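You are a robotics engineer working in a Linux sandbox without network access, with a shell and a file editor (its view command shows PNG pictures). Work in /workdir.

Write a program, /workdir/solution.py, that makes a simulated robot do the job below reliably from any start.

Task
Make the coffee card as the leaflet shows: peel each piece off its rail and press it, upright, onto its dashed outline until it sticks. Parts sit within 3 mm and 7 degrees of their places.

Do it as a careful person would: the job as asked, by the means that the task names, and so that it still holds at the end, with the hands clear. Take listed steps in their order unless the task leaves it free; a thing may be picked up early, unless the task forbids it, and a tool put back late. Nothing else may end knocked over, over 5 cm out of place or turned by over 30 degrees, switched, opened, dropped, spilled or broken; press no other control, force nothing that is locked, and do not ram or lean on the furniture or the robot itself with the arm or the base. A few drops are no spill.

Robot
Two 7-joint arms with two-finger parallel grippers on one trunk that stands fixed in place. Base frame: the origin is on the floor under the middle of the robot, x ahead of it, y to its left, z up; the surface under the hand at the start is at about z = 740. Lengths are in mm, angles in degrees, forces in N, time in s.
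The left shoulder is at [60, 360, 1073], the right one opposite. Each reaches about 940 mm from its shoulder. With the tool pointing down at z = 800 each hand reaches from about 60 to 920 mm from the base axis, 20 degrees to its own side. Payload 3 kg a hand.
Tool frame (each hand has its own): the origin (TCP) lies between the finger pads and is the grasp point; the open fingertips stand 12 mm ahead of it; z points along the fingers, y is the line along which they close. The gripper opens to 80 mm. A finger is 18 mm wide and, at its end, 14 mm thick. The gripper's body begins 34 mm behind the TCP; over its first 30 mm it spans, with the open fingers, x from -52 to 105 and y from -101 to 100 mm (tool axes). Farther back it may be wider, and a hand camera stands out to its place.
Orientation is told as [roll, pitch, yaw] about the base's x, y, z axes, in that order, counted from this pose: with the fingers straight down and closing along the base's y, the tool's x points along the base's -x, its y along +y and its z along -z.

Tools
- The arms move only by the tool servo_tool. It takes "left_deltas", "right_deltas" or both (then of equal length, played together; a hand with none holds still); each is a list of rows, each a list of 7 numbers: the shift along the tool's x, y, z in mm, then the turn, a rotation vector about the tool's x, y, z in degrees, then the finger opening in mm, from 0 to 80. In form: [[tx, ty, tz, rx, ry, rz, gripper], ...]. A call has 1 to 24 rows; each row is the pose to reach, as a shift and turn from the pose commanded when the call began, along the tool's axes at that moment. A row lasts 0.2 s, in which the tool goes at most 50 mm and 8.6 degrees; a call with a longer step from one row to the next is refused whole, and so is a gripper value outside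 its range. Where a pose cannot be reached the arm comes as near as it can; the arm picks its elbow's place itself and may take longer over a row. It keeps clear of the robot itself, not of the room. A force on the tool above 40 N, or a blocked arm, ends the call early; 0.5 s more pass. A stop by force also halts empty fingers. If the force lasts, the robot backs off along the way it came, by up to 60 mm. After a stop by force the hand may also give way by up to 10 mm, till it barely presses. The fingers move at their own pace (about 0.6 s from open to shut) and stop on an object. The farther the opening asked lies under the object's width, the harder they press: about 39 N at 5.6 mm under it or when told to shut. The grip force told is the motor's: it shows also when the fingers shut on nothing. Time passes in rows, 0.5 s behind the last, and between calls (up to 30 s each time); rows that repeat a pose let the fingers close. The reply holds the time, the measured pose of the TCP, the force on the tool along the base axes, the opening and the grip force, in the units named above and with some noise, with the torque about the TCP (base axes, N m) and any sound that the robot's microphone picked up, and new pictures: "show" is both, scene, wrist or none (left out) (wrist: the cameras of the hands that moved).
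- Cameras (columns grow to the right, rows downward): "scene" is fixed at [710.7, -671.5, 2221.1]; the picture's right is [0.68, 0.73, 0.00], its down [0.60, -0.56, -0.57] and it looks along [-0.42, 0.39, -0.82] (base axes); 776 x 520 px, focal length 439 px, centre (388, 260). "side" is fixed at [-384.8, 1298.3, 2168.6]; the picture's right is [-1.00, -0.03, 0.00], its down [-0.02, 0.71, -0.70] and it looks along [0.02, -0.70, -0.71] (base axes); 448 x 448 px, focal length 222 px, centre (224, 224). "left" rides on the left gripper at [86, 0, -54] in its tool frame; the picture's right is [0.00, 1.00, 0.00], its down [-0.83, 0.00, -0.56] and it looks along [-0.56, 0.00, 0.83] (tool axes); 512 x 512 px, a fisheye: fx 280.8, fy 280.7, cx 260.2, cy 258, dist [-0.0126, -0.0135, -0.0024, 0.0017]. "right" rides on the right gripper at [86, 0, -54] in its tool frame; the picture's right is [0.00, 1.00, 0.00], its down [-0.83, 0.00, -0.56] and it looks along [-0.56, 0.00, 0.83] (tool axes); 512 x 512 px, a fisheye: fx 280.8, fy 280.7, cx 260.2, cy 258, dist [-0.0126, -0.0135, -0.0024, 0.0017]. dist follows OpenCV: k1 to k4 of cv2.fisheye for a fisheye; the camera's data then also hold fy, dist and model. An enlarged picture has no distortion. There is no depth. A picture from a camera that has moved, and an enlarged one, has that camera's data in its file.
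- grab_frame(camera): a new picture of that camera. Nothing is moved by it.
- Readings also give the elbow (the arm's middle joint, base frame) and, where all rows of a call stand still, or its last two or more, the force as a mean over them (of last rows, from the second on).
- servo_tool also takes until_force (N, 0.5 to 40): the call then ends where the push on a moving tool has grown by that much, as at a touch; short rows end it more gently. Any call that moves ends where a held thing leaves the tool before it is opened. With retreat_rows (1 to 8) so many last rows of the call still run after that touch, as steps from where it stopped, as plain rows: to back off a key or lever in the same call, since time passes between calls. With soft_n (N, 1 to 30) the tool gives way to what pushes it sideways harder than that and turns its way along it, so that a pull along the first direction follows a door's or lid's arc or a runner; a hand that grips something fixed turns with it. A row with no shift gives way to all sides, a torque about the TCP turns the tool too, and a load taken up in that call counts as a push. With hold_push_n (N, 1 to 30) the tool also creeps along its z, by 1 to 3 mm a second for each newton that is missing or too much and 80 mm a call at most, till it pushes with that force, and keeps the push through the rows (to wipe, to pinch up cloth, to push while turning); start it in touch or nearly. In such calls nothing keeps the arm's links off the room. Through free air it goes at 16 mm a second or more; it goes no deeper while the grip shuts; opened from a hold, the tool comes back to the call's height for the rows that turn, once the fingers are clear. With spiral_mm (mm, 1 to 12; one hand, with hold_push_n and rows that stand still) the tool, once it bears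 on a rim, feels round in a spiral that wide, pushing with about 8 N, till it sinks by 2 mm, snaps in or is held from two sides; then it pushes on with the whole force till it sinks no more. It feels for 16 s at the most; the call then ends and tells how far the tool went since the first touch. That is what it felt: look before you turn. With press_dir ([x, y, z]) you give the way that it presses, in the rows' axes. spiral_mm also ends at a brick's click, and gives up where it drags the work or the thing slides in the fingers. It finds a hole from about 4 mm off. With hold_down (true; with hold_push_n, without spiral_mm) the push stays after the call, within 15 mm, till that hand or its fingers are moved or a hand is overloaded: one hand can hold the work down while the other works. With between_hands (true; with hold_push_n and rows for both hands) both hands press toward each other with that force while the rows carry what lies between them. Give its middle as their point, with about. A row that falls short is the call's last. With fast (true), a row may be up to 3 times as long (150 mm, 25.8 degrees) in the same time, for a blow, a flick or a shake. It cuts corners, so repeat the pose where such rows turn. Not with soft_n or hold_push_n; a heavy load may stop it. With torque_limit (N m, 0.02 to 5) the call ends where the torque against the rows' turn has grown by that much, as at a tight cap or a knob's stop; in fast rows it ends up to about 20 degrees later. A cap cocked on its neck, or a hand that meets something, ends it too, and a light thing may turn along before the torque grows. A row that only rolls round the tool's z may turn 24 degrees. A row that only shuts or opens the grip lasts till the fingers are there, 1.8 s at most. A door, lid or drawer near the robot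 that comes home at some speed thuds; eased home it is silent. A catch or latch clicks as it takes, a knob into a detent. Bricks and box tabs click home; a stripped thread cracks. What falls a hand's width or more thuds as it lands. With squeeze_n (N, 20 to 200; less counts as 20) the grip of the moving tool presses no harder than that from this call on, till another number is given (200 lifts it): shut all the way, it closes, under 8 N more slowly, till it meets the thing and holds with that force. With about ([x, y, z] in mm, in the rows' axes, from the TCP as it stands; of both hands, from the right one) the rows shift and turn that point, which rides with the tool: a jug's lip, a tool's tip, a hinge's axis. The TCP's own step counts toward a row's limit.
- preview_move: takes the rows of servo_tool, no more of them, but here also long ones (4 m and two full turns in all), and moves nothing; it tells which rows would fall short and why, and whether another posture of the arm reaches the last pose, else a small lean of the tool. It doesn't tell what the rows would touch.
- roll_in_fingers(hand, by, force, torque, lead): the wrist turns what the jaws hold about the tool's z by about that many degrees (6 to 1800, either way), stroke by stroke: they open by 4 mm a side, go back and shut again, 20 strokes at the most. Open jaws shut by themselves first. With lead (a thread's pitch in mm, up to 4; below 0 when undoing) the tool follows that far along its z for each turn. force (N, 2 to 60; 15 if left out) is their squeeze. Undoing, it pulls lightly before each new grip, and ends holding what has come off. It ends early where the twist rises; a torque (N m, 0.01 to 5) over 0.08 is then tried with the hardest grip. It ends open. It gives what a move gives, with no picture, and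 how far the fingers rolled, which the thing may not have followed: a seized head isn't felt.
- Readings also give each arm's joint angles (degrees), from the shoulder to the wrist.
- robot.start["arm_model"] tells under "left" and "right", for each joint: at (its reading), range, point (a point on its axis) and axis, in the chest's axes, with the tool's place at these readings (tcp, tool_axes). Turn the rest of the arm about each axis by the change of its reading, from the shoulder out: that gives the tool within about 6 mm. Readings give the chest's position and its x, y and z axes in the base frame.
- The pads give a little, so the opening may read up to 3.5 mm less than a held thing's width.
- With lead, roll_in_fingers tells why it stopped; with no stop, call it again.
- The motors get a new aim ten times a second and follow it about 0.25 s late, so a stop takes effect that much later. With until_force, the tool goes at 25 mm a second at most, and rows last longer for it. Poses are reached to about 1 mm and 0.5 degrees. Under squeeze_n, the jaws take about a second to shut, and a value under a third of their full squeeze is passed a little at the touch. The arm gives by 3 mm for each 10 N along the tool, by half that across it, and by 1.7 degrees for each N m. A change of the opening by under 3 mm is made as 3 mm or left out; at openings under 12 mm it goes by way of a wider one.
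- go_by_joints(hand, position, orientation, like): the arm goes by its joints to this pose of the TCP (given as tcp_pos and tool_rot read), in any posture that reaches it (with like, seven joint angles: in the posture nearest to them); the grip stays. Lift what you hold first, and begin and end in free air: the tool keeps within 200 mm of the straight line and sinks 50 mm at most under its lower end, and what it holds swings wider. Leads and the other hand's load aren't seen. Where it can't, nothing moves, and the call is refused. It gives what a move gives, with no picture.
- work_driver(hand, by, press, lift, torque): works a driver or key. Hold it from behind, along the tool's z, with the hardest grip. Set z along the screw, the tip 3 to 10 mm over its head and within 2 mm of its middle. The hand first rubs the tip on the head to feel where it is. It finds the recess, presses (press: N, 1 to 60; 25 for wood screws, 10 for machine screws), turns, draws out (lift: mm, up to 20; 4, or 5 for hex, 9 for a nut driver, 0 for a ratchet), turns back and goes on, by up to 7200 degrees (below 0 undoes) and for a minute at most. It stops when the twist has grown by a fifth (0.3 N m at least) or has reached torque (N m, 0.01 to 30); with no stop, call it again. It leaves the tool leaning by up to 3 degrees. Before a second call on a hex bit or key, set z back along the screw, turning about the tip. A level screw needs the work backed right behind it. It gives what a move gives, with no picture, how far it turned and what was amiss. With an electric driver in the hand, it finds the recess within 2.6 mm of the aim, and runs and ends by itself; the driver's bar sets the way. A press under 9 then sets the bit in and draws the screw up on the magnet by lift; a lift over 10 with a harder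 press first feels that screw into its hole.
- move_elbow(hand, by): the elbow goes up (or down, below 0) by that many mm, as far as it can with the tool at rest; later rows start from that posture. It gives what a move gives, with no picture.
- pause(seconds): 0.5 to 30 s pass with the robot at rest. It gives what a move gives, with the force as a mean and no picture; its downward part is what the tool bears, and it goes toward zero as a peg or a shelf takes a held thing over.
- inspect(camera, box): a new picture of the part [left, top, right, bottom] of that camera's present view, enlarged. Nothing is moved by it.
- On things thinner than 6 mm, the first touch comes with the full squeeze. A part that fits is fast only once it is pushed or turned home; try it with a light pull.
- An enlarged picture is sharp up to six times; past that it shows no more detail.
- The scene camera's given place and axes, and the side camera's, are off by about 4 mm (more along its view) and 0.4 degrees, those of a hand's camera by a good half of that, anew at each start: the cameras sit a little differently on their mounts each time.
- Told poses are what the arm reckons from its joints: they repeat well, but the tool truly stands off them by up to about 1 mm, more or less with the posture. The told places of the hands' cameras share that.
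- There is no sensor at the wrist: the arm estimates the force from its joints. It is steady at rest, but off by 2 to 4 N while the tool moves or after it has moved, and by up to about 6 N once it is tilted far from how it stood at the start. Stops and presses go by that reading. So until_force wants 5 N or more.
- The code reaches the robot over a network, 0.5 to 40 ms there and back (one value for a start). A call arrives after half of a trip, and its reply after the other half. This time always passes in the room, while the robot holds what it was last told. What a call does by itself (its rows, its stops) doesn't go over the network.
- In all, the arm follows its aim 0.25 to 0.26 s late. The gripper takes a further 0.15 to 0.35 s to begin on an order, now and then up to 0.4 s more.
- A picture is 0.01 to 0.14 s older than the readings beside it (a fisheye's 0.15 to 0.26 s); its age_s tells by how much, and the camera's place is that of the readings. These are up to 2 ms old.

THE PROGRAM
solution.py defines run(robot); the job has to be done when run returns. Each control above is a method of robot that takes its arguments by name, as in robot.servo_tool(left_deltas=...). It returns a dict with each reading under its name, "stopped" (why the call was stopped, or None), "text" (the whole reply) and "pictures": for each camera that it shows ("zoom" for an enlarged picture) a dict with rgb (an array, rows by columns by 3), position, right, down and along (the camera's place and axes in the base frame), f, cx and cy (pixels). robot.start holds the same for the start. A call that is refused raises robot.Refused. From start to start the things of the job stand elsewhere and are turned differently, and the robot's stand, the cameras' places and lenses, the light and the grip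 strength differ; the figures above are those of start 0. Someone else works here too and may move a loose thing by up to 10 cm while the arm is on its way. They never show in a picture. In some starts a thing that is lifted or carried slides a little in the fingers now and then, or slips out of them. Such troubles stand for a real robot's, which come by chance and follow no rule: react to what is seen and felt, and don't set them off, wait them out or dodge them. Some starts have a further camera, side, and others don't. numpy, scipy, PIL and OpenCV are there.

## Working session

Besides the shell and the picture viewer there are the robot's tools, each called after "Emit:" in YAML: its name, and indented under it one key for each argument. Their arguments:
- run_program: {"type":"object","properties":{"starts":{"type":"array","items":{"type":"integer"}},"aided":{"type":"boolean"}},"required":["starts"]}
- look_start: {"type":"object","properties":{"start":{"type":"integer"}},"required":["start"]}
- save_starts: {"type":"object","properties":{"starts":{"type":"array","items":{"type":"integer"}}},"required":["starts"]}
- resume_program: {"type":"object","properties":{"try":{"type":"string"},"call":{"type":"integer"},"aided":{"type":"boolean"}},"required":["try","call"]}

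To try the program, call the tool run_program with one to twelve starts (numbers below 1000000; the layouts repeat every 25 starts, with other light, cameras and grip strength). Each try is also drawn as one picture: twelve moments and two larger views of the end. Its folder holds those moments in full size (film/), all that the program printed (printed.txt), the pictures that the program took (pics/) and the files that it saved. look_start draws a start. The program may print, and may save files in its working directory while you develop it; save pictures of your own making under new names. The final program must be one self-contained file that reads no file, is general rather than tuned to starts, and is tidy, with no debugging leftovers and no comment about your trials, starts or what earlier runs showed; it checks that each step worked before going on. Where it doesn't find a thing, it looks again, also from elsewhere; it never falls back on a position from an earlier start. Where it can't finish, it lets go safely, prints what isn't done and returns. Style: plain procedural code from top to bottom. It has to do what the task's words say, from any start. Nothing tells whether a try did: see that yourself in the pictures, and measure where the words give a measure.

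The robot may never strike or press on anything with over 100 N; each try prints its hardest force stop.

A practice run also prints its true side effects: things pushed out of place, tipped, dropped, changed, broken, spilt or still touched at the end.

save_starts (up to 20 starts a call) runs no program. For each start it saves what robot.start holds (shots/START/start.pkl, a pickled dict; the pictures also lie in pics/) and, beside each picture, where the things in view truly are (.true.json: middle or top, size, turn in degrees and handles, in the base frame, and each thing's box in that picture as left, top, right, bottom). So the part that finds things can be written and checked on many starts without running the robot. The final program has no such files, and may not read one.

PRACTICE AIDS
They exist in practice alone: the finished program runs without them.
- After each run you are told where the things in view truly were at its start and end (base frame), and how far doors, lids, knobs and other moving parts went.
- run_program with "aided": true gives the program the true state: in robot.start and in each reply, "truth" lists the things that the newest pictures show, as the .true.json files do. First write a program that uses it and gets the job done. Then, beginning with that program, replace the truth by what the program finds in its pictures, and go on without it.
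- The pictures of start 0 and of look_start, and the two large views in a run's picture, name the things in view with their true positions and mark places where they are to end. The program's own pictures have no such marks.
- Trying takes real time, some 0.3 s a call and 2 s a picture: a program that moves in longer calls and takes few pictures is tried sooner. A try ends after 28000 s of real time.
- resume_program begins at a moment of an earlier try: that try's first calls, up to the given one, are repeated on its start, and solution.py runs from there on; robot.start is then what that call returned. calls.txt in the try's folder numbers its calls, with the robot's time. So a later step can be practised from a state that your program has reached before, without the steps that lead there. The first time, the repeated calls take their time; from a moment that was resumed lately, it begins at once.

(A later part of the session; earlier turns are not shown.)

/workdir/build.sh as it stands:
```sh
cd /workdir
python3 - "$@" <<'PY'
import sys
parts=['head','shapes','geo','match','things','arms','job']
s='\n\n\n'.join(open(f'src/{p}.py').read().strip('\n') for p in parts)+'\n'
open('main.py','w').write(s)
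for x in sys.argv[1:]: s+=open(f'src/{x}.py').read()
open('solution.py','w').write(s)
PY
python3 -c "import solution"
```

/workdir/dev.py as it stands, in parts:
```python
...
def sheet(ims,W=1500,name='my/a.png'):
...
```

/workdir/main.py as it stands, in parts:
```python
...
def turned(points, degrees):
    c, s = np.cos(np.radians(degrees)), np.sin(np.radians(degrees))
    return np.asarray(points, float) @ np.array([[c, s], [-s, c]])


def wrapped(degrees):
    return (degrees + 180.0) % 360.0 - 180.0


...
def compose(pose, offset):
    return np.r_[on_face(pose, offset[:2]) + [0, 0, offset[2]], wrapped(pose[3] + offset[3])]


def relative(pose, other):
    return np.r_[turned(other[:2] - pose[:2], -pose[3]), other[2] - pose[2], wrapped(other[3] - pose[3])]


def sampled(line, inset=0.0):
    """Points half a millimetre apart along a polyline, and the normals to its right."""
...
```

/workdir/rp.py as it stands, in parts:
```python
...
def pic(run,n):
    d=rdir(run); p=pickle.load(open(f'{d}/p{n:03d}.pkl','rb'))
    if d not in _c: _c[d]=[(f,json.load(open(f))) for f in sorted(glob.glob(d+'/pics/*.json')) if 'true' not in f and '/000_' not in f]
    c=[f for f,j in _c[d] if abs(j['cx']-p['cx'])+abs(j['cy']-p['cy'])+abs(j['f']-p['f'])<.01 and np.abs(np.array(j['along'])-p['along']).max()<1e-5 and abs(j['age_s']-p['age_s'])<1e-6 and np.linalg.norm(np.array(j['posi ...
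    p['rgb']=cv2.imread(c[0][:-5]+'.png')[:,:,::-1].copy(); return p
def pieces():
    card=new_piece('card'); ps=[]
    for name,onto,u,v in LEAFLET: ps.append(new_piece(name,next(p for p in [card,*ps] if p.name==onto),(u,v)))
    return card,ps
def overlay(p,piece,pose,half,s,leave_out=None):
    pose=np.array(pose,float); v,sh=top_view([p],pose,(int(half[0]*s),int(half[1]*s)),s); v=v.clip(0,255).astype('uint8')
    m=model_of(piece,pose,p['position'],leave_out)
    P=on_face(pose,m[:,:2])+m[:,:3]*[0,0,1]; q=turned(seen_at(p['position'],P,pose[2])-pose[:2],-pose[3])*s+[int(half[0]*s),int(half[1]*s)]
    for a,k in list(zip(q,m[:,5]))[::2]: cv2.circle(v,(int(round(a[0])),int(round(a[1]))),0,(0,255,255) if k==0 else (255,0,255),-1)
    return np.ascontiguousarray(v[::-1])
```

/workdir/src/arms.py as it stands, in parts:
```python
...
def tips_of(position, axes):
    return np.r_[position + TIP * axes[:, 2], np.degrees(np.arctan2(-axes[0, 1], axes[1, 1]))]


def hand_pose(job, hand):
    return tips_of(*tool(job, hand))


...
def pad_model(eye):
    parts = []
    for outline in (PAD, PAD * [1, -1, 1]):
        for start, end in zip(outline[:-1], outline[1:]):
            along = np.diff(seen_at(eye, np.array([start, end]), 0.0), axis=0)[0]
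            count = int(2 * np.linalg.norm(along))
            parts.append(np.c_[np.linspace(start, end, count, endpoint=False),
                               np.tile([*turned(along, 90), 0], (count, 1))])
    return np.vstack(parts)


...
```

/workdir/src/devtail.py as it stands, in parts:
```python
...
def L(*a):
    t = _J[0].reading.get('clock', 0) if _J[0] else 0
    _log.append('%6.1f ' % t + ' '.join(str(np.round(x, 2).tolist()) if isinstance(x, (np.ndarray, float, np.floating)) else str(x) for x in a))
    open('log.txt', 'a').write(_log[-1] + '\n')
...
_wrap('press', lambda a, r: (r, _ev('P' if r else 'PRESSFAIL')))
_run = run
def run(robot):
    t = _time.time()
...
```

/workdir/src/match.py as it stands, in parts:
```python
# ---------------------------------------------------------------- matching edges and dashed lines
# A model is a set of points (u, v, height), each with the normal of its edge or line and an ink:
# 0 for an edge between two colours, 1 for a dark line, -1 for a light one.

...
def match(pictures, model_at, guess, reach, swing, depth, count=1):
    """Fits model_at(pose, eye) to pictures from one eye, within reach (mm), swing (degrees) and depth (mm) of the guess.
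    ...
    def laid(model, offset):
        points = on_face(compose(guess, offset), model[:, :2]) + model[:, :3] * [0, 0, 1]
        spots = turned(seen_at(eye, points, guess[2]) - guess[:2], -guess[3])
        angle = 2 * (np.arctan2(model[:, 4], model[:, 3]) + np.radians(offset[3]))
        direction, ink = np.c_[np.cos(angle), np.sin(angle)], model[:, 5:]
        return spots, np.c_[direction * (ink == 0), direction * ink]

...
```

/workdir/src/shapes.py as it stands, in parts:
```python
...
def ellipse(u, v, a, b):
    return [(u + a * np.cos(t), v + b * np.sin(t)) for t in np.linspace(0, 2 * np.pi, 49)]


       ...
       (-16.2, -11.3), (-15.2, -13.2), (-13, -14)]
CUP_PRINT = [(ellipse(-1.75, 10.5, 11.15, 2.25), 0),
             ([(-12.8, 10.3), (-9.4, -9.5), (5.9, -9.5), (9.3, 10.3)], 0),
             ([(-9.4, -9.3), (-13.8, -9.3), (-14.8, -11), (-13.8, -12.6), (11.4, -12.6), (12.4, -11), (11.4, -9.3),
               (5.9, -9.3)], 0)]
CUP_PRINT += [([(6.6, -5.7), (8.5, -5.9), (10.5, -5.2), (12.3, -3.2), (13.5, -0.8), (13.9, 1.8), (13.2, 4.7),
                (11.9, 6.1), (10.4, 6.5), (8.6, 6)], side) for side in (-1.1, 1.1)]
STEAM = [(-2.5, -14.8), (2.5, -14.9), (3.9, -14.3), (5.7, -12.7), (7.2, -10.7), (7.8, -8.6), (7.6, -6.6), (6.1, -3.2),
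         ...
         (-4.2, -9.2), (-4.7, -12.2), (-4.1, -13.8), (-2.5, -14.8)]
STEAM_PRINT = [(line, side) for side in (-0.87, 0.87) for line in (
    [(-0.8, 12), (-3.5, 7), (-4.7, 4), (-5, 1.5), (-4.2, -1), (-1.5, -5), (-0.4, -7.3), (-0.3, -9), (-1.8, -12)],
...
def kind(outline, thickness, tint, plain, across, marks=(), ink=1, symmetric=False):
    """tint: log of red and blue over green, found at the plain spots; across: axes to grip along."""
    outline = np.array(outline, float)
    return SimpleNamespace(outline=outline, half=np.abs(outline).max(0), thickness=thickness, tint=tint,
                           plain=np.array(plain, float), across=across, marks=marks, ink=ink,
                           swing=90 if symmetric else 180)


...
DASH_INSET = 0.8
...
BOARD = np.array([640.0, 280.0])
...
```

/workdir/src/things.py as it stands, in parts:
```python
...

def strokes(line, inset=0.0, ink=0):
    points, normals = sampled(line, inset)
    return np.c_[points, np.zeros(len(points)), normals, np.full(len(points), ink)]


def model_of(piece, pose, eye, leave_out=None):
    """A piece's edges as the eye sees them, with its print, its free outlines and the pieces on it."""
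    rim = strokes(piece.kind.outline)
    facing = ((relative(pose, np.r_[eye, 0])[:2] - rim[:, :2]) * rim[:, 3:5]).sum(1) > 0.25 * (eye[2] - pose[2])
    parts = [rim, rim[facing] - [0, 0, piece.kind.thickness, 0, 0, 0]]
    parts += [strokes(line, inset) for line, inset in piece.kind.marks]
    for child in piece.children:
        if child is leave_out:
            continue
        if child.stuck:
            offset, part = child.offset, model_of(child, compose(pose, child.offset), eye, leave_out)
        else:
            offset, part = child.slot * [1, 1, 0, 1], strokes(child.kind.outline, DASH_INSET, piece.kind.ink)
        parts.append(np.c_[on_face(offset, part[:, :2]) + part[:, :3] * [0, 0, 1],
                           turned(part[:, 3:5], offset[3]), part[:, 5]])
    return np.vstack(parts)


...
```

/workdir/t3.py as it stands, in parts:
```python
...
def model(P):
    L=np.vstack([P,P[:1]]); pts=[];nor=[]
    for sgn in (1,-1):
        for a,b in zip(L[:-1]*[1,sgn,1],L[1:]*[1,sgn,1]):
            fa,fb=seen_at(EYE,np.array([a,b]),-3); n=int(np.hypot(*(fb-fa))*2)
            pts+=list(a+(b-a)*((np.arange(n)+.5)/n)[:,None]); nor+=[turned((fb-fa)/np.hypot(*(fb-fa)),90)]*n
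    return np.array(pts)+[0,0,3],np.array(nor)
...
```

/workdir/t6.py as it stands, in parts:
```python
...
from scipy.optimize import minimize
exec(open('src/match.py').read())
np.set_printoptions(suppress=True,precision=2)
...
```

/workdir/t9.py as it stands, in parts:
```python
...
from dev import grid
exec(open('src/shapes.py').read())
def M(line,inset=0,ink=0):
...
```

View /workdir/my/a.png

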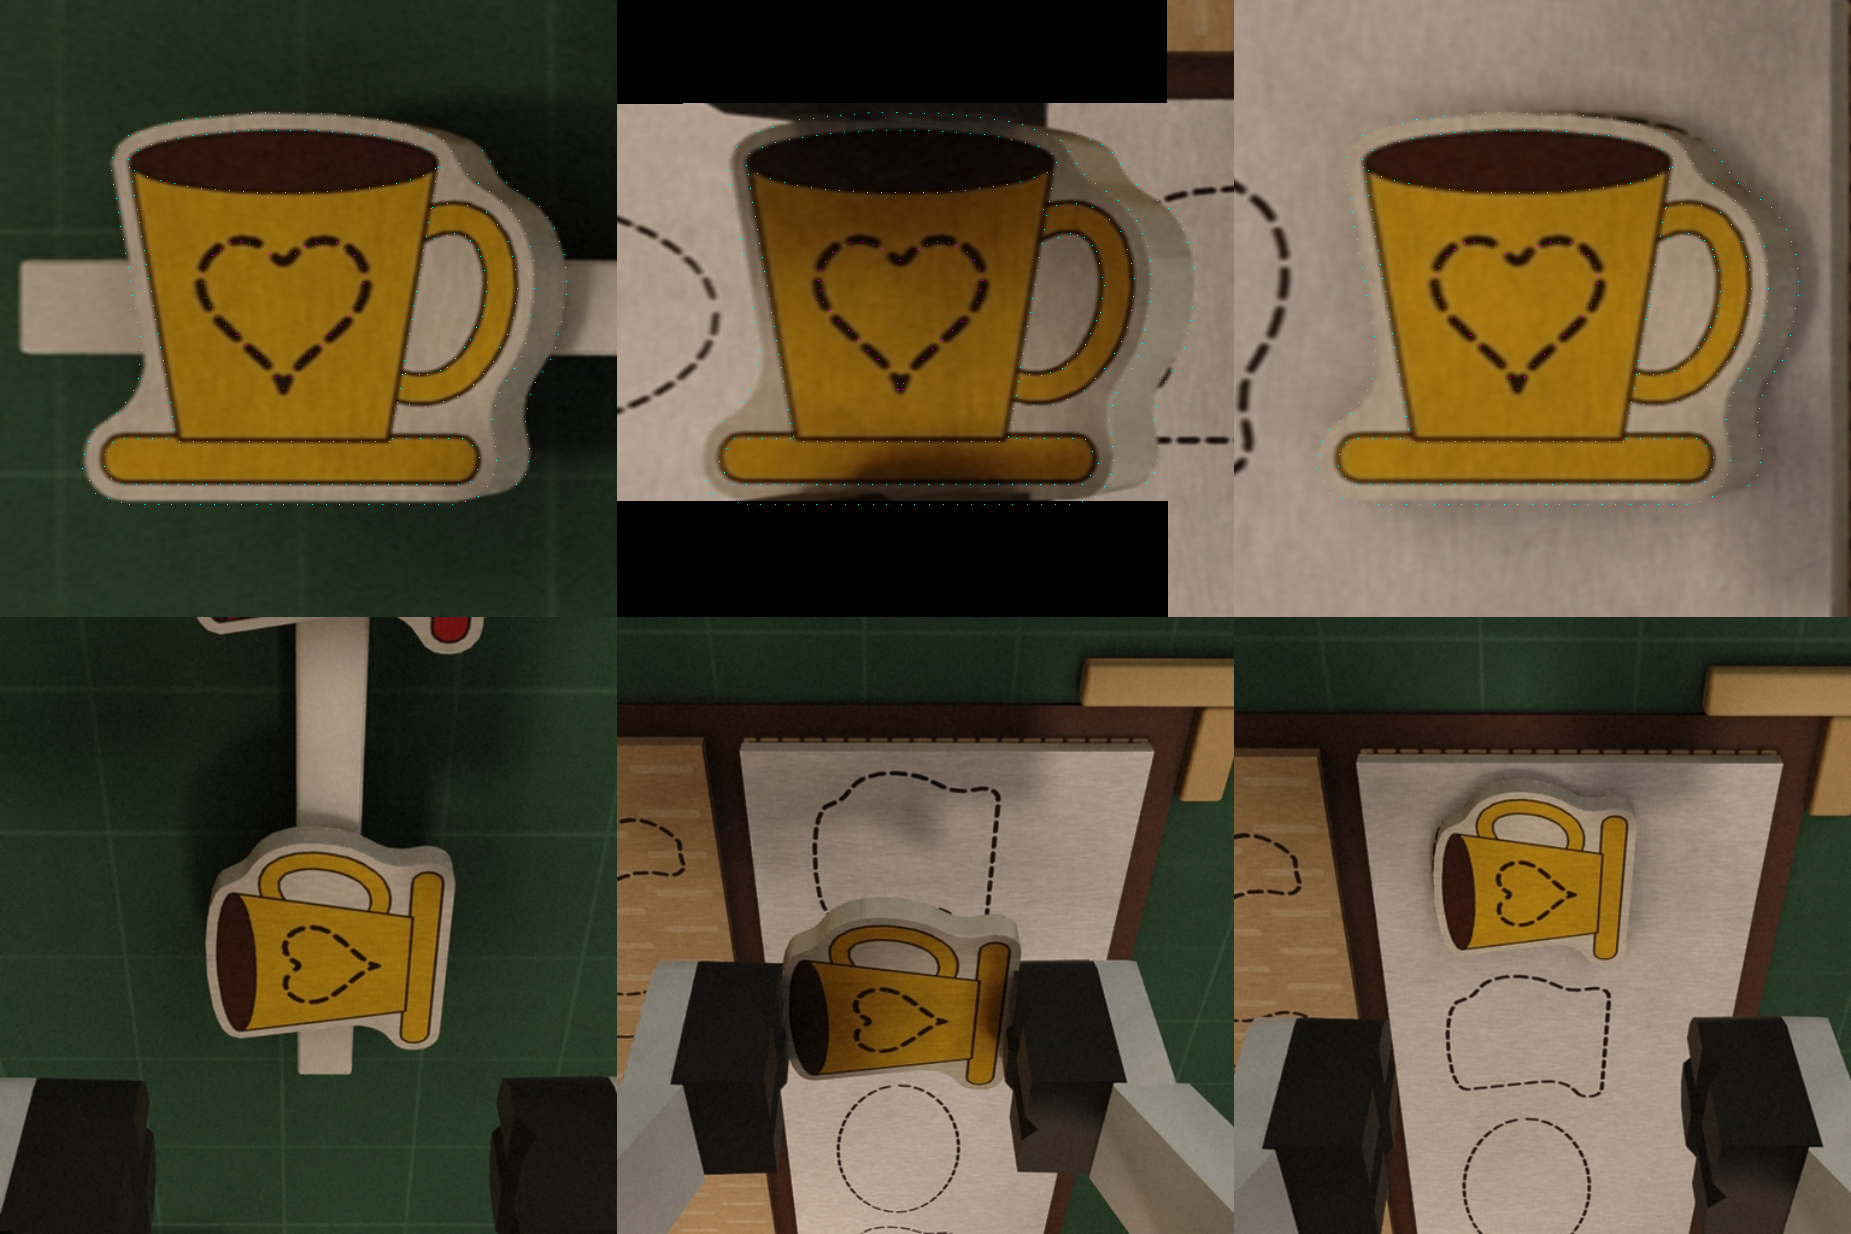

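```bash
cd /workdir && python3 - <<'E'
import re
def sub(f,a,b):
    s=open(f).read(); assert s.count(a)==1,(f,a,s.count(a)); open(f,'w').write(s.replace(a,b))
sub('src/match.py','''# A model is a set of points (u, v, height), each with the normal of its edge or line and an ink:
# 0 for an edge between two colours, 1 for a dark line, -1 for a light one.''','''# A model is a set of points (u, v, height), each with its normal and two weights: for an edge between
# two colours, and for a drawn line (1 if dark, -1 if light).''')
sub('src/match.py','''        direction, ink = np.c_[np.cos(angle), np.sin(angle)], model[:, 5:]
        return spots, np.c_[direction * (ink == 0), direction * ink]''','''        direction = np.c_[np.cos(angle), np.sin(angle)]
        return spots, np.c_[direction * model[:, 5:6], direction * model[:, 6:]]''')
sub('src/things.py','''def strokes(line, inset=0.0, ink=0):
    points, normals = sampled(line, inset)
    return np.c_[points, np.zeros(len(points)), normals, np.full(len(points), ink)]''','''def strokes(line, inset=0.0, edge=1, ink=0):
    points, normals = sampled(line, inset)
    return np.c_[points, np.zeros(len(points)), normals, np.tile([edge, ink], (len(points), 1))]''')
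sub('src/things.py','''rim[facing] - [0, 0, piece.kind.thickness, 0, 0, 0]]
    parts += [strokes(line, inset) for line, inset in piece.kind.marks]''','''rim[facing] - [0, 0, piece.kind.thickness, 0, 0, 0, 0]]
    parts += [strokes(*mark) for mark in piece.kind.marks]''')
sub('src/things.py','strokes(child.kind.outline, DASH_INSET, piece.kind.ink)','strokes(child.kind.outline, DASH_INSET, 0, piece.kind.ink)')
sub('src/things.py','part[:, 5]])','part[:, 5:]])')
sub('src/arms.py','np.tile([*turned(along, 90), 0], (count, 1))','np.tile([*turned(along, 90), 1, 0], (count, 1))')
sub('src/shapes.py','''CUP_PRINT = [(ellipse(-1.75, 10.5, 11.15, 2.25), 0),
             ([(-12.8, 10.3), (-9.4, -9.5), (5.9, -9.5), (9.3, 10.3)], 0),
             ([(-9.4, -9.3), (-13.8, -9.3), (-14.8, -11), (-13.8, -12.6), (11.4, -12.6), (12.4, -11), (11.4, -9.3),
               (5.9, -9.3)], 0)]
CUP_PRINT += [([(6.6, -5.7), (8.5, -5.9), (10.5, -5.2), (12.3, -3.2), (13.5, -0.8), (13.9, 1.8), (13.2, 4.7),
                (11.9, 6.1), (10.4, 6.5), (8.6, 6)], side) for side in (-1.1, 1.1)]''','''HANDLE = [(6.6, -5.7), (8.5, -5.9), (10.5, -5.2), (12.3, -3.2), (13.5, -0.8), (13.9, 1.8), (13.2, 4.7), (11.9, 6.1),
          (10.4, 6.5), (8.6, 6)]
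SAUCER = [(-13.8, -9.3), (-14.8, -11), (-13.8, -12.5), (11.1, -12.5), (12.1, -11), (11.1, -9.3), (-13.8, -9.3)]
CUP_PRINT = [(line, inset, 1, 1) for line, inset in (
    (ellipse(-1.75, 10.5, 11.05, 2.25), 0), ([(-12.7, 10.3), (-9.3, -9.3)], 0), ([(5.8, -9.3), (9.2, 10.3)], 0),
    (SAUCER, 0), (HANDLE, -1.1), (HANDLE, 1.1))]''')
E
sed -i 's/m\[:,5\]))/m[:,6]))/' rp.py; sh build.sh devtail
cat > t17.py <<'E'
from rp import *
card,ps=pieces()
cup=ps[2]
for n,pose in ((16,[594.37,-110.17,763.56,-89.68]),(17,[654.22,-5.08,783.35,-89.77]),(18,[652.07,-3.81,758.28,-89.78])):
    p=pic('017',n)
    print(match([p],lambda a,e:model_of(cup,a,e),np.array(pose)+[2,2,-1,1],8,10,2.5,2))
for r in ((2,8),(20,26)):
    P=[pic('017',n) for n in range(*r)]
    for s,p in match(P,lambda a,e:model_of(cup,a,e),np.array([678.93, 59.06, 762.0, -89.65]),BOARD/2,3,2.5,6): print(round(s,2),p)
E
python3 t17.py
```

```text
[(np.float64(0.7917582983931092), array([ 594.38, -109.67,  763.04,  -89.64])), (np.float64(0.08311925008395911), array([ 589.42, -100.04,  762.73,  -89.86]))]
[(np.float64(0.745241398765036), array([654.27,  -4.26, 782.76, -89.66])), (np.float64(0.07287317226176851), array([663.6 ,  -2.03, 782.34, -91.6 ]))]
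[(np.float64(0.6751821369771296), array([652.11,  -3.01, 757.4 , -89.56])), (np.float64(0.06003282532817969), array([658.03,   4.73, 757.82, -96.02]))]
0.67 [ 596.21 -109.84  762.51  -89.64]
0.63 [ 597.4  -222.62  758.5   -89.49]
0.6 [ 597.11 -166.94  758.5   -89.58]
0.41 [588.35 346.54 765.5  -89.65]
0.4 [588.91 254.55 765.5  -89.65]
0.38 [589.15 217.99 765.5  -89.59]
0.72 [ 593.81 -166.79  761.68  -89.64]
0.7 [ 594.21 -224.65  758.5   -89.66]
0.65 [651.65  -4.23 758.5  -89.57]
0.37 [649.47 124.13 765.5  -89.57]
0.33 [677.78 220.81 758.66 -89.68]
0.32 [763.88 318.97 765.5  -94.09]
```

Emit:
run_program:
  starts: [0]

```text
start 0: the program ran to its end; ended at 453 s after 343 calls; force stops 0; side effects: none; picture: runs/018_start0/film.png
truly, at the start (base frame, mm): tan ribbed panel middle [680.0, 285.0, 760.0], turned -90.0 degrees; white lower panel middle [585.0, 285.0, 760.0], turned -90.0 degrees; red cup cutout middle [595.0, -165.0, 761.0], turned -90.0 degrees; steam cutout middle [680.0, -166.0, 761.0], turned -90.0 degrees; teal cup cutout middle [595.0, -220.0, 761.0], turned -90.0 degrees; steam cutout middle [680.0, -221.0, 761.0], turned -90.0 degrees; yellow cup cutout middle [595.0, -110.0, 761.0], turned -90.0 degrees; steam cutout middle [680.0, -111.0, 761.0], turned -90.0 degrees; oval coffee label middle [770.0, 330.0, 761.0], turned -90.0 degrees; pink greeting banner middle [770.0, 240.0, 761.0], turned -90.0 degrees; large brown card middle [680.0, 60.0, 751.0], turned -90.0 degrees; green project board middle [680.0, 60.0, 749.0], turned -90.0 degrees
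truly, at the end (base frame, mm): tan ribbed panel middle [710.0, 61.0, 753.0], turned -90.0 degrees; white lower panel middle [649.0, 62.0, 753.0], turned -90.0 degrees; red cup cutout middle [656.0, 129.0, 755.0], turned -90.0 degrees; steam cutout middle [678.0, -165.0, 761.0], turned -90.0 degrees; small heart cutout middle [758.0, -165.0, 761.0], turned -90.0 degrees; teal cup cutout middle [654.0, 33.0, 755.0], turned -90.0 degrees; steam cutout middle [677.0, -220.0, 761.0], turned -90.0 degrees; small heart cutout middle [758.0, -220.0, 761.0], turned -90.0 degrees; yellow cup cutout middle [654.0, -4.0, 755.0], turned -90.0 degrees; steam cutout middle [701.0, 128.0, 755.0], turned -91.0 degrees; small heart cutout middle [758.0, -110.0, 761.0], turned -90.0 degrees; oval coffee label middle [654.0, 81.0, 755.0], turned -90.0 degrees; pink greeting banner middle [721.0, 81.0, 755.0], turned -90.0 degrees
Not done: the steam isn't stuck on the tan panel.
Not done: the steam isn't stuck on the tan panel.
Not done: the steam isn't stuck on the tan panel.
Not done: the heart isn't stuck on the red cup.
Not done: the heart isn't stuck on the teal cup.
Not done: the heart isn't stuck on the yellow cup.
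S | white panel l/0/0 -1.0,1.2,0.1 P -1.1,1.2,0.1 | tan panel l/0/0 0.3,0.6,-0.0 P 0.3,0.6,-0.0 | yellow cup r/180/0 0.8,-0.7,0.1 P 0.8,-0.7,0.1 | teal cup r/180/0 1.3,-0.9,0.1 P 1.3,-0.9,0.0 | red cup l/0/0 -1.4,0.8,-0.0 P -1.4,0.8,-0.1 | banner l/0/0 -0.8,-1.0,0.2 P -0.8,-1.0,0.2 | oval l/0/0 -0.2,-1.0,-0.0 P -0.2,-1.0,-0.1 | steam l/90/0 UNSEEN S | steam l/90/0 PICKFAIL S | steam l/90/0 PICKFAIL S | steam l/90/0 PICKFAIL S | steam l/90/0 PICKFAIL S | steam l/90/0 PICKFAIL S | steam l/90/0 PICKFAIL S | steam l/90/0 PICKFAIL S
```

```bash
cd /workdir && grep -n -v "^ *[0-9.]* \{8,\}" runs/018*/log.txt | grep -v '\.\.\.$' | cut -c1-200 | sed -n '14,140p'
```

```text
20:   4.8   choose => 
21:white panel l/0/0
24:  26.0     find white panel pic 8 n 1 [0.88] [584.53, 284.56, 762.38, -89.6] dz 3.38 guess [583.69, 285.21, 759.0, -89.59] t 1.6
33:  38.6   pick_up => [0.24, -0.14, 2.7, 0.0] mat 751.2 
36:  41.3     find white panel pic 9 n 1 [0.85] [649.53, 61.4, 779.48, -89.66] dz 1.08 guess [649.66, 60.36, 778.4, -89.6] t 1.1
37:  41.3     find card pic 9 n 1 [0.81] [680.81, 59.55, 751.74, -89.59] dz -0.46 guess [680.55, 60.5, 752.2, -89.58] t 0.6
43:  49.6   lay_down => True 
45:  49.6     find card pic 10 n 1 [0.79] [679.38, 59.79, 752.83, -89.73] dz 0.63 guess [680.55, 60.5, 752.2, -89.58] t 0.6
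46:  49.6     find white panel pic 10 n 1 [0.88] [650.07, 60.97, 755.16, -89.61] dz 0.96 guess [648.89, 59.12, 754.2, -89.73] t 0.9
47:  49.6   check_place => [650.09, 60.16, 754.2, -89.61] -1.0,1.2,0.1
68:  81.2   press => True P
71:  82.9     find card pic 11 n 1 [0.79] [679.36, 59.44, 752.75, -89.75] dz 0.55 guess [680.55, 60.5, 752.2, -89.58] t 0.6
72:  82.9     find white panel pic 11 n 1 [0.87] [650.03, 60.68, 755.07, -89.62] dz 0.87 guess [648.87, 58.82, 754.2, -89.75] t 1.0
73:  82.9   check_place => [650.05, 59.91, 754.2, -89.62] -1.1,1.2,0.1
75:  82.9   choose => 
76:tan panel l/0/0
79:  86.7     find tan panel pic 12 n 1 [0.82] [679.39, 283.6, 762.11, -89.64] dz 2.91 guess [678.74, 285.6, 759.2, -89.5] t 1.6
88:  99.6   pick_up => [-0.74, -0.1, 2.8, 0.06] mat 751.1 
91: 102.3     find tan panel pic 13 n 1 [0.77] [710.38, 61.95, 780.06, -89.64] dz 0.96 guess [710.52, 60.64, 779.1, -89.64] t 1.1
92: 102.3     find card pic 13 n 1 [0.86] [679.35, 59.19, 752.97, -89.82] dz 0.87 guess [680.55, 60.5, 752.1, -89.58] t 0.7
98: 110.7   lay_down => True 
100: 110.7     find card pic 14 n 1 [0.8] [678.76, 59.45, 752.86, -89.63] dz 0.76 guess [680.55, 60.5, 752.1, -89.58] t 0.6
101: 110.7     find tan panel pic 14 n 1 [0.83] [709.84, 59.45, 754.91, -89.66] dz 0.81 guess [709.27, 59.03, 754.1, -89.63] t 0.8
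102: 110.7   check_place => [709.86, 58.77, 754.1, -89.66] 0.3,0.6,-0.0
125: 146.6   press => True P
128: 148.4     find card pic 15 n 1 [0.81] [678.69, 59.65, 752.78, -89.68] dz 0.68 guess [680.55, 60.5, 752.1, -89.58] t 0.6
129: 148.4     find tan panel pic 15 n 1 [0.82] [709.82, 59.61, 754.81, -89.72] dz 0.71 guess [709.2, 59.24, 754.1, -89.68] t 0.9
130: 148.4   check_place => [709.83, 58.98, 754.1, -89.72] 0.3,0.6,-0.0
132: 148.4   choose => 
133:yellow cup r/180/0
137: 156.7     find yellow cup pic 16 n 1 [0.79] [594.37, -109.33, 762.4, -89.6] dz 2.3 guess [596.22, -109.9, 760.1, -89.69] t 0.2
146: 168.5   pick_up => [0.42, -0.8, 3.9, 180.0] mat 750.7 
149: 170.2     find yellow cup pic 17 n 1 [0.73] [654.86, -3.27, 782.57, -89.63] dz 0.87 guess [656.05, -3.26, 781.7, -89.6] t 0.1
150: 170.2     find white panel pic 17 n 1 [0.75] [648.37, 62.53, 754.32, -89.74] dz 0.62 guess [651.24, 61.37, 753.7, -89.45] t 0.3
156: 176.8   lay_down => True 
158: 176.8     find white panel pic 18 n 1 [0.75] [648.46, 62.16, 754.5, -89.73] dz 0.8 guess [651.24, 61.37, 753.7, -89.45] t 0.4
159: 176.8     find yellow cup pic 18 n 1 [0.68] [653.56, -3.61, 757.76, -89.67] dz 1.06 guess [654.26, -1.8, 756.7, -89.73] t 0.1
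160: 176.8   check_place => [653.55, -2.64, 756.7, -89.67] 0.8,-0.7,0.1
170: 189.6   press => True P
173: 190.9     find white panel pic 19 n 1 [0.76] [648.73, 62.26, 754.19, -89.72] dz 0.49 guess [651.24, 61.37, 753.7, -89.45] t 0.3
174: 190.9     find yellow cup pic 19 n 1 [0.67] [653.82, -3.5, 757.44, -89.66] dz 0.74 guess [654.55, -1.97, 756.7, -89.72] t 0.1
175: 190.9   check_place => [653.81, -2.82, 756.7, -89.66] 0.8,-0.7,0.1
177: 190.9   choose => 
178:teal cup r/180/0
181: 193.3     find teal cup pic 20 n 1 [0.79] [593.36, -217.92, 762.51, -89.71] dz 2.81 guess [596.8, -220.18, 759.7, -89.51] t 0.2
190: 204.5   pick_up => [0.26, -0.58, 3.9, 179.99] mat 750.9 
193: 207.4     find teal cup pic 21 n 1 [0.72] [655.37, 32.7, 782.34, -89.8] dz 0.64 guess [656.13, 33.68, 781.7, -89.61] t 0.1
194: 207.4     find white panel pic 21 n 1 [0.69] [648.15, 62.08, 754.56, -89.88] dz 0.66 guess [651.24, 61.37, 753.9, -89.45] t 0.4
200: 214.2   lay_down => True 
202: 214.2     find white panel pic 22 n 1 [0.69] [648.34, 62.05, 754.71, -89.82] dz 0.81 guess [651.24, 61.37, 753.9, -89.45] t 0.3
203: 214.2     find teal cup pic 22 n 1 [0.68] [653.04, 33.4, 757.22, -89.72] dz 0.32 guess [653.93, 34.98, 756.9, -89.82] t 0.1
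204: 214.2   check_place => [653.03, 33.68, 756.9, -89.72] 1.3,-0.9,0.1
213: 224.9   press => True P
216: 226.2     find white panel pic 23 n 1 [0.69] [648.13, 61.77, 754.51, -89.82] dz 0.61 guess [651.24, 61.37, 753.9, -89.45] t 0.3
217: 226.2     find teal cup pic 23 n 1 [0.68] [652.86, 33.14, 756.99, -89.82] dz 0.09 guess [653.72, 34.54, 756.9, -89.82] t 0.1
218: 226.2   check_place => [652.86, 33.23, 756.9, -89.82] 1.3,-0.9,0.0
220: 226.2   choose => 
221:red cup l/0/0
226: 237.2     find red cup pic 24 n 1 [0.76] [592.88, -165.98, 762.78, -89.72] dz 2.88 guess [596.51, -165.04, 759.9, -89.48] t 0.2
235: 248.4   pick_up => [0.0, -0.25, 4.1, -0.12] mat 751.1 
238: 251.8     find red cup pic 25 n 1 [0.65] [656.43, 127.44, 782.22, -89.19] dz 0.12 guess [656.43, 127.32, 782.1, -89.32] t 0.1
239: 251.8     find white panel pic 25 n 1 [0.69] [649.28, 61.1, 754.57, -89.66] dz 0.47 guess [651.24, 61.37, 754.1, -89.45] t 0.4
245: 258.6   lay_down => True 
247: 258.6     find white panel pic 26 n 1 [0.74] [648.49, 60.78, 754.57, -89.78] dz 0.47 guess [651.24, 61.37, 754.1, -89.45] t 0.4
248: 258.6     find red cup pic 26 n 1 [0.63] [654.56, 126.45, 756.55, -89.83] dz -0.55 guess [653.75, 125.5, 757.1, -89.78] t 0.1
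249: 258.6   check_place => [654.55, 126.93, 757.1, -89.83] -1.4,0.8,-0.0
258: 269.3   press => True P
261: 270.6     find white panel pic 27 n 1 [0.74] [648.67, 60.92, 754.83, -89.74] dz 0.73 guess [651.24, 61.37, 754.1, -89.45] t 0.4
262: 270.6     find red cup pic 27 n 1 [0.63] [654.71, 126.51, 756.77, -89.81] dz -0.33 guess [653.89, 125.4, 757.1, -89.74] t 0.1
263: 270.6   check_place => [654.71, 126.81, 757.1, -89.81] -1.4,0.8,-0.1
265: 270.6   choose => 
266:banner l/0/0
269: 272.9     find banner pic 28 n 1 [0.71] [768.55, 239.61, 763.5, -89.78] dz 3.4 guess [769.27, 241.59, 760.1, -89.78] t 0.2
278: 285.2   pick_up => [0.57, -0.21, 3.8, -0.08] mat 751.1 
281: 287.4     find banner pic 29 n 1 [0.59] [722.37, 80.99, 782.42, -89.79] dz 0.52 guess [722.57, 80.35, 781.9, -89.78] t 0.2
282: 287.4     find tan panel pic 29 n 1 [0.77] [708.55, 59.15, 754.75, -89.85] dz 0.65 guess [711.69, 60.46, 754.1, -89.62] t 0.3
288: 294.2   lay_down => True 
290: 294.2     find tan panel pic 30 n 1 [0.74] [709.79, 58.91, 754.58, -89.86] dz 0.48 guess [711.69, 60.46, 754.1, -89.62] t 0.3
291: 294.2     find banner pic 30 n 1 [0.6] [720.25, 79.51, 757.66, -89.67] dz 0.56 guess [721.26, 78.23, 757.1, -89.86] t 0.2
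292: 294.2   check_place => [720.26, 79.02, 757.1, -89.67] -0.8,-1.0,0.2
301: 304.9   press => True P
304: 306.2     find tan panel pic 31 n 1 [0.76] [709.01, 59.56, 754.69, -89.84] dz 0.59 guess [711.69, 60.46, 754.1, -89.62] t 0.3
305: 306.2     find banner pic 31 n 1 [0.59] [719.45, 80.13, 757.71, -89.66] dz 0.61 guess [720.47, 78.78, 757.1, -89.84] t 0.2
306: 306.2   check_place => [719.46, 79.59, 757.1, -89.66] -0.8,-1.0,0.2
308: 306.2   choose => 
309:oval l/0/0
312: 309.0     find oval pic 32 n 1 [0.74] [768.78, 328.41, 762.76, -89.8] dz 2.66 guess [768.65, 331.48, 760.1, -89.63] t 0.2
321: 320.7   pick_up => [0.45, -0.08, 4.0, -0.1] mat 751.2 
324: 323.6     find oval pic 33 n 1 [0.52] [656.05, 80.72, 782.36, -89.3] dz 0.26 guess [656.2, 79.77, 782.1, -89.2] t 0.1
325: 323.6     find white panel pic 33 n 1 [0.7] [648.46, 60.93, 754.63, -89.77] dz 0.43 guess [651.24, 61.37, 754.2, -89.45] t 0.4
331: 330.5   lay_down => True 
333: 330.5     find white panel pic 34 n 1 [0.64] [649.63, 60.77, 754.19, -89.72] dz -0.01 guess [651.24, 61.37, 754.2, -89.45] t 0.4
334: 330.5     find oval pic 34 n 1 [0.65] [654.03, 78.83, 756.5, -89.74] dz -0.7 guess [655.04, 79.2, 757.2, -89.72] t 0.1
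335: 330.5   check_place => [654.01, 79.43, 757.2, -89.74] -0.2,-1.0,-0.0
344: 341.2   press => True P
347: 342.5     find white panel pic 35 n 1 [0.64] [649.59, 60.77, 754.76, -89.71] dz 0.56 guess [651.24, 61.37, 754.2, -89.45] t 0.4
348: 342.5     find oval pic 35 n 1 [0.65] [653.98, 78.88, 757.13, -89.79] dz -0.07 guess [655.02, 78.71, 757.2, -89.71] t 0.1
349: 342.5   check_place => [653.98, 78.94, 757.2, -89.79] -0.2,-1.0,-0.1
351: 342.5   choose => 
352:steam l/90/0
355: 346.2     find steam pic 36 n 1 [0.46] [677.88, -110.04, 763.62, -90.15] dz 3.42 guess [681.36, -110.45, 760.2, -90.09] t 0.1
364: 355.8   pick_up => [-0.41, -0.24, 3.0, -89.95] mat 751.1 
367: 358.5     find steam pic 37 n 0 [0.31] [701.44, 127.96, 783.39, -90.76] dz 1.09 guess [702.89, 127.48, 782.3, -89.75] t 0.1
368: 358.5     find tan panel pic 37 n 1 [0.53] [709.18, 60.97, 756.01, -90.12] dz 1.91 guess [711.69, 60.46, 754.1, -89.62] t 0.4
374: 365.3   lay_down => True 
376: 365.3     find tan panel pic 38 n 1 [0.53] [709.65, 60.97, 756.07, -89.91] dz 1.97 guess [711.69, 60.46, 754.1, -89.62] t 0.4
377: 365.3     find steam pic 38 n 0 [0.45] [701.25, 127.66, 758.67, -91.03] dz 1.57 guess [702.6, 127.57, 757.1, -89.91] t 0.1
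378: 365.3   check_place => None UNSEEN
381: 368.1     find card pic 45 n 1 [0.72] [678.62, 61.28, 753.12, -89.83] dz 1.02 guess [678.04, 58.83, 752.1, -90.0] t 0.9
382: 368.1     find steam pic 45 n 3 [0.75, 0.73, 0.72, 0.4, 0.4, 0.29, 0.26, 0.26, 0.26] [700.75, 127.7, 758.6, -91.25] dz -3.5 guess [678.04, 58.83, 762.1, -90.0] t 1.5
383: 368.1     find heart pic 45 n 3 [0.67, 0.67, 0.66, 0.55, 0.52, 0.44, 0.39, 0.33, 0.3] [758.3, -217.06, 765.6, -89.39] dz 3.5 guess [678.04, 58.83, 762.1, -90.0] t 1.4
384: 368.1   survey => True S [678.04, 58.83, 751.1, -90.0] {'white panel': 0, 'tan panel': 0, 'yellow cup': 0, 'teal cup': 0, 'red cup': 0, 'banner': 0, 'oval': 0, 'steam': 3, 'heart': 3}
386: 368.1   choose => 
387:steam l/90/0
390: 374.6     find steam pic 46 n 0 [0.42] [700.88, 128.37, 758.0, -90.88] dz -2.1 guess [699.58, 127.04, 760.1, -91.25] t 0.1
391: 374.6   pick_up => None mat 751.1 PICKFAIL
396: 379.0     find card pic 53 n 1 [0.72] [678.51, 61.15, 753.37, -89.85] dz 1.27 guess [678.04, 58.94, 752.1, -90.0] t 0.8
397: 379.0     find steam pic 53 n 3 [0.75, 0.73, 0.72, 0.41, 0.4, 0.29, 0.27, 0.27, 0.25] [700.77, 127.57, 758.6, -91.21] dz -3.5 guess [678.04, 58.94, 762.1, -90.0] t 1.5
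398: 379.0     find heart pic 53 n 3 [0.69, 0.68, 0.67, 0.56, 0.52, 0.44, 0.43, 0.29, 0.24] [758.21, -217.17, 765.6, -90.02] dz 3.5 guess [678.04, 58.94, 762.1, -90.0] t 1.3
399: 379.0   survey => True S [678.04, 58.94, 751.1, -90.0] {'white panel': 0, 'tan panel': 0, 'yellow cup': 0, 'teal cup': 0, 'red cup': 0, 'banner': 0, 'oval': 0, 'steam': 3, 'heart': 3}
401: 379.0   choose => 
402:steam l/90/0
405: 385.6     find steam pic 54 n 0 [0.42] [701.2, 128.86, 758.19, -90.86] dz -1.91 guess [699.59, 126.91, 760.1, -91.21] t 0.1
406: 385.6   pick_up => None mat 751.1 PICKFAIL
411: 389.9     find card pic 61 n 1 [0.72] [678.71, 61.04, 753.68, -89.81] dz 1.58 guess [678.14, 58.55, 752.1, -90.0] t 0.8
412: 389.9     find steam pic 61 n 3 [0.75, 0.73, 0.73, 0.4, 0.4, 0.3, 0.29, 0.26, 0.25] [701.06, 127.53, 758.68, -91.07] dz -3.42 guess [678.14, 58.55, 762.1, -90.0] t 1.5
413: 389.9     find heart pic 61 n 3 [0.68, 0.67, 0.67, 0.56, 0.55, 0.44, 0.43, 0.31, 0.3] [758.37, -217.42, 765.6, -90.15] dz 3.5 guess [678.14, 58.55, 762.1, -90.0] t 1.4
```

```bash
cd /workdir && cat > t16.py <<'E'
from rp import *
card,ps=pieces()
st=ps[7]; tan=ps[1]; ps[5].stuck=True; ps[5].offset=ps[5].slot+[-.8,-1,0,0]
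ims=[];raw=[]
for n,pose in ((36,[677.88, -110.04, 763.62, -90.15]),(37,[701.44, 127.96, 783.39, -90.76]),(38,[701.25, 127.66, 758.67, -91.03])):
    p=pic('018',n)
    ims.append(overlay(p,st,pose,(12,18),16))
    raw.append(cv2.resize(p['rgb'],(500,500)))
p=pic('018',38)
t=overlay(p,tan,[709.65, 60.97, 756.07, -89.91],(95,38),7,st)
sheet(ims+raw+[t])
E
python3 t16.py
```

```text
(no output)
```

View /workdir/my/a.png

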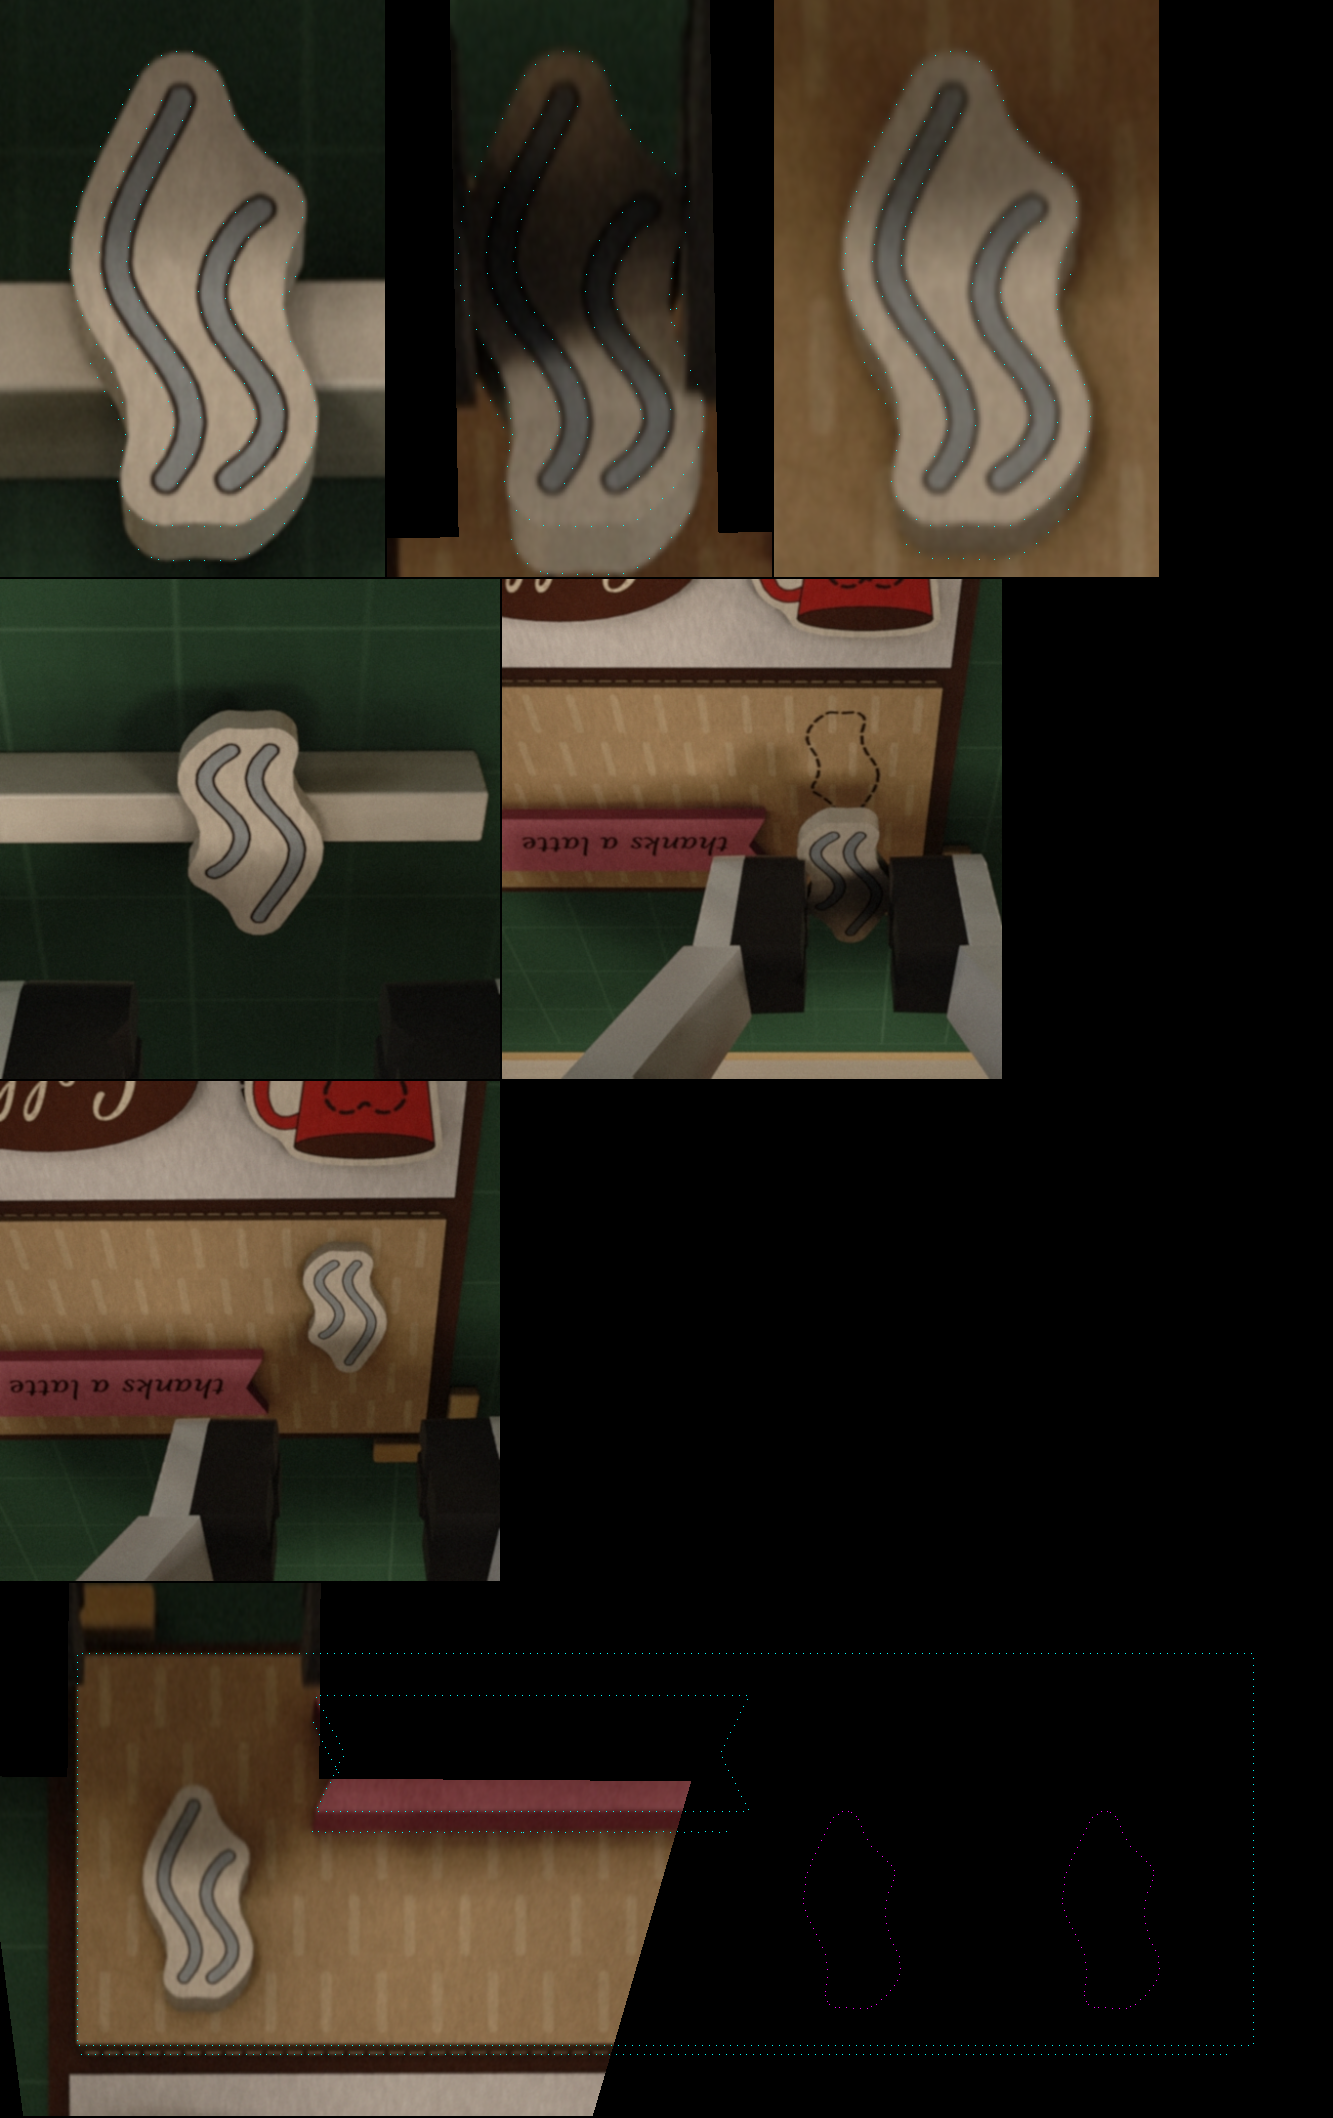

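```bash
cd /workdir && tail -1 runs/018*/log.txt && python3 - <<'E'
def sub(f,a,b):
    s=open(f).read(); assert s.count(a)==1,(f,a,s.count(a)); open(f,'w').write(s.replace(a,b))
sub('src/shapes.py','STEAM_PRINT = [(line, side) for side in (-0.87, 0.87) for line in (','STEAM_PRINT = [(line, inset, 1, 1) for inset in (-0.87, 0.87) for line in (')
sub('src/devtail.py','_run = run\n','''_st = {}
_fp = find_parent
def find_parent(job, picture, piece, leave_out=None):
    r = _fp(job, picture, piece, leave_out); _st['parent' if leave_out is None else 'parent2'] = r; return r
_td = touch_down
def touch_down(job, hand, height):
    _st['aim'] = tips_of(*job.aim[hand]); return _td(job, hand, height)
_lg = let_go
def let_go(job, hand, width):
    _st['tips'] = hand_pose(job, hand); _st['goal'] = _st.get('aim'); return _lg(job, hand, width)
_cp = check_place
def check_place(job, piece, hand):
    r = _cp(job, piece, hand)
    if r is not None and _st.get('tips') is not None and _st.get('parent') is not None:
        g, t = _st['goal'], _st.pop('tips'); s1, s2 = compose(_st['parent'], piece.slot), compose(_st['parent2'], piece.slot)
        T = lambda d: np.round(turned(d[:2], -g[3]) * [-1, 1], 2)
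        L('  ERR', piece.name.replace(' ', '_'), hand, round(g[3]), job.lean[hand], 'arm', *T(t - g), 'held', *T(r - compose(t, relative(g, s1))), 'parent', *T(s1 - s2), 'total', *T(r - s2), 'turn', wrapped(r[3] - s2[3]))
    return r
_run = run
''')
E
sh build.sh devtail
cat > t17.py <<'E'
from rp import *
card,ps=pieces()
st=ps[7]
for n,pose in ((36,[677.88, -110.04, 763.62, -90.15]),(37,[701.44, 127.96, 783.39, -90.76]),(38,[701.25, 127.66, 758.67, -91.03])):
    p=pic('018',n)
    print(match([p],lambda a,e:model_of(st,a,e),np.array(pose)+[2,2,-1,1],8,10,2.5,2))
for r in ((2,8),(40,46)):
    P=[pic('018',n) for n in range(*r)]
    for s,p in match(P,lambda a,e:model_of(st,a,e),np.array([678.93, 59.06, 762.0, -89.65]),BOARD/2,3,2.5,6): print(round(s,2),p)
E
python3 t17.py
```

```text
 453.2 END real 577.69
[(np.float64(0.8135432521586475), array([ 678.72, -110.18,  762.62,  -89.82])), (np.float64(0.08445233370877545), array([ 685.15, -100.64,  761.14,  -81.94]))]
[(np.float64(0.6912169914372085), array([702.43, 127.97, 782.56, -89.89])), (np.float64(0.08812114736821763), array([711.64, 135.87, 782.74, -89.29]))]
[(np.float64(0.7917635027297736), array([702.34, 127.67, 757.37, -90.5 ])), (np.float64(0.12283862697639625), array([707.69, 138.11, 754.17, -79.98]))]
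0.85 [ 680.75 -218.58  765.5   -90.6 ]
0.85 [ 680.43 -163.94  765.5   -90.44]
0.84 [ 680.12 -109.29  765.5   -90.3 ]
0.37 [671.03 356.42 758.5  -90.34]
0.3 [667.08 196.99 758.5  -93.91]
0.3 [572.96 196.46 758.5  -92.13]
0.87 [700.78 127.69 758.5  -91.45]
0.83 [ 678.47 -163.76  765.5   -90.58]
0.83 [ 678.7  -218.4   765.5   -90.44]
0.3 [700.15   0.22 758.5  -90.65]
0.29 [700.32  37.03 758.5  -90.19]
0.28 [659.94 141.03 763.17 -87.42]
```

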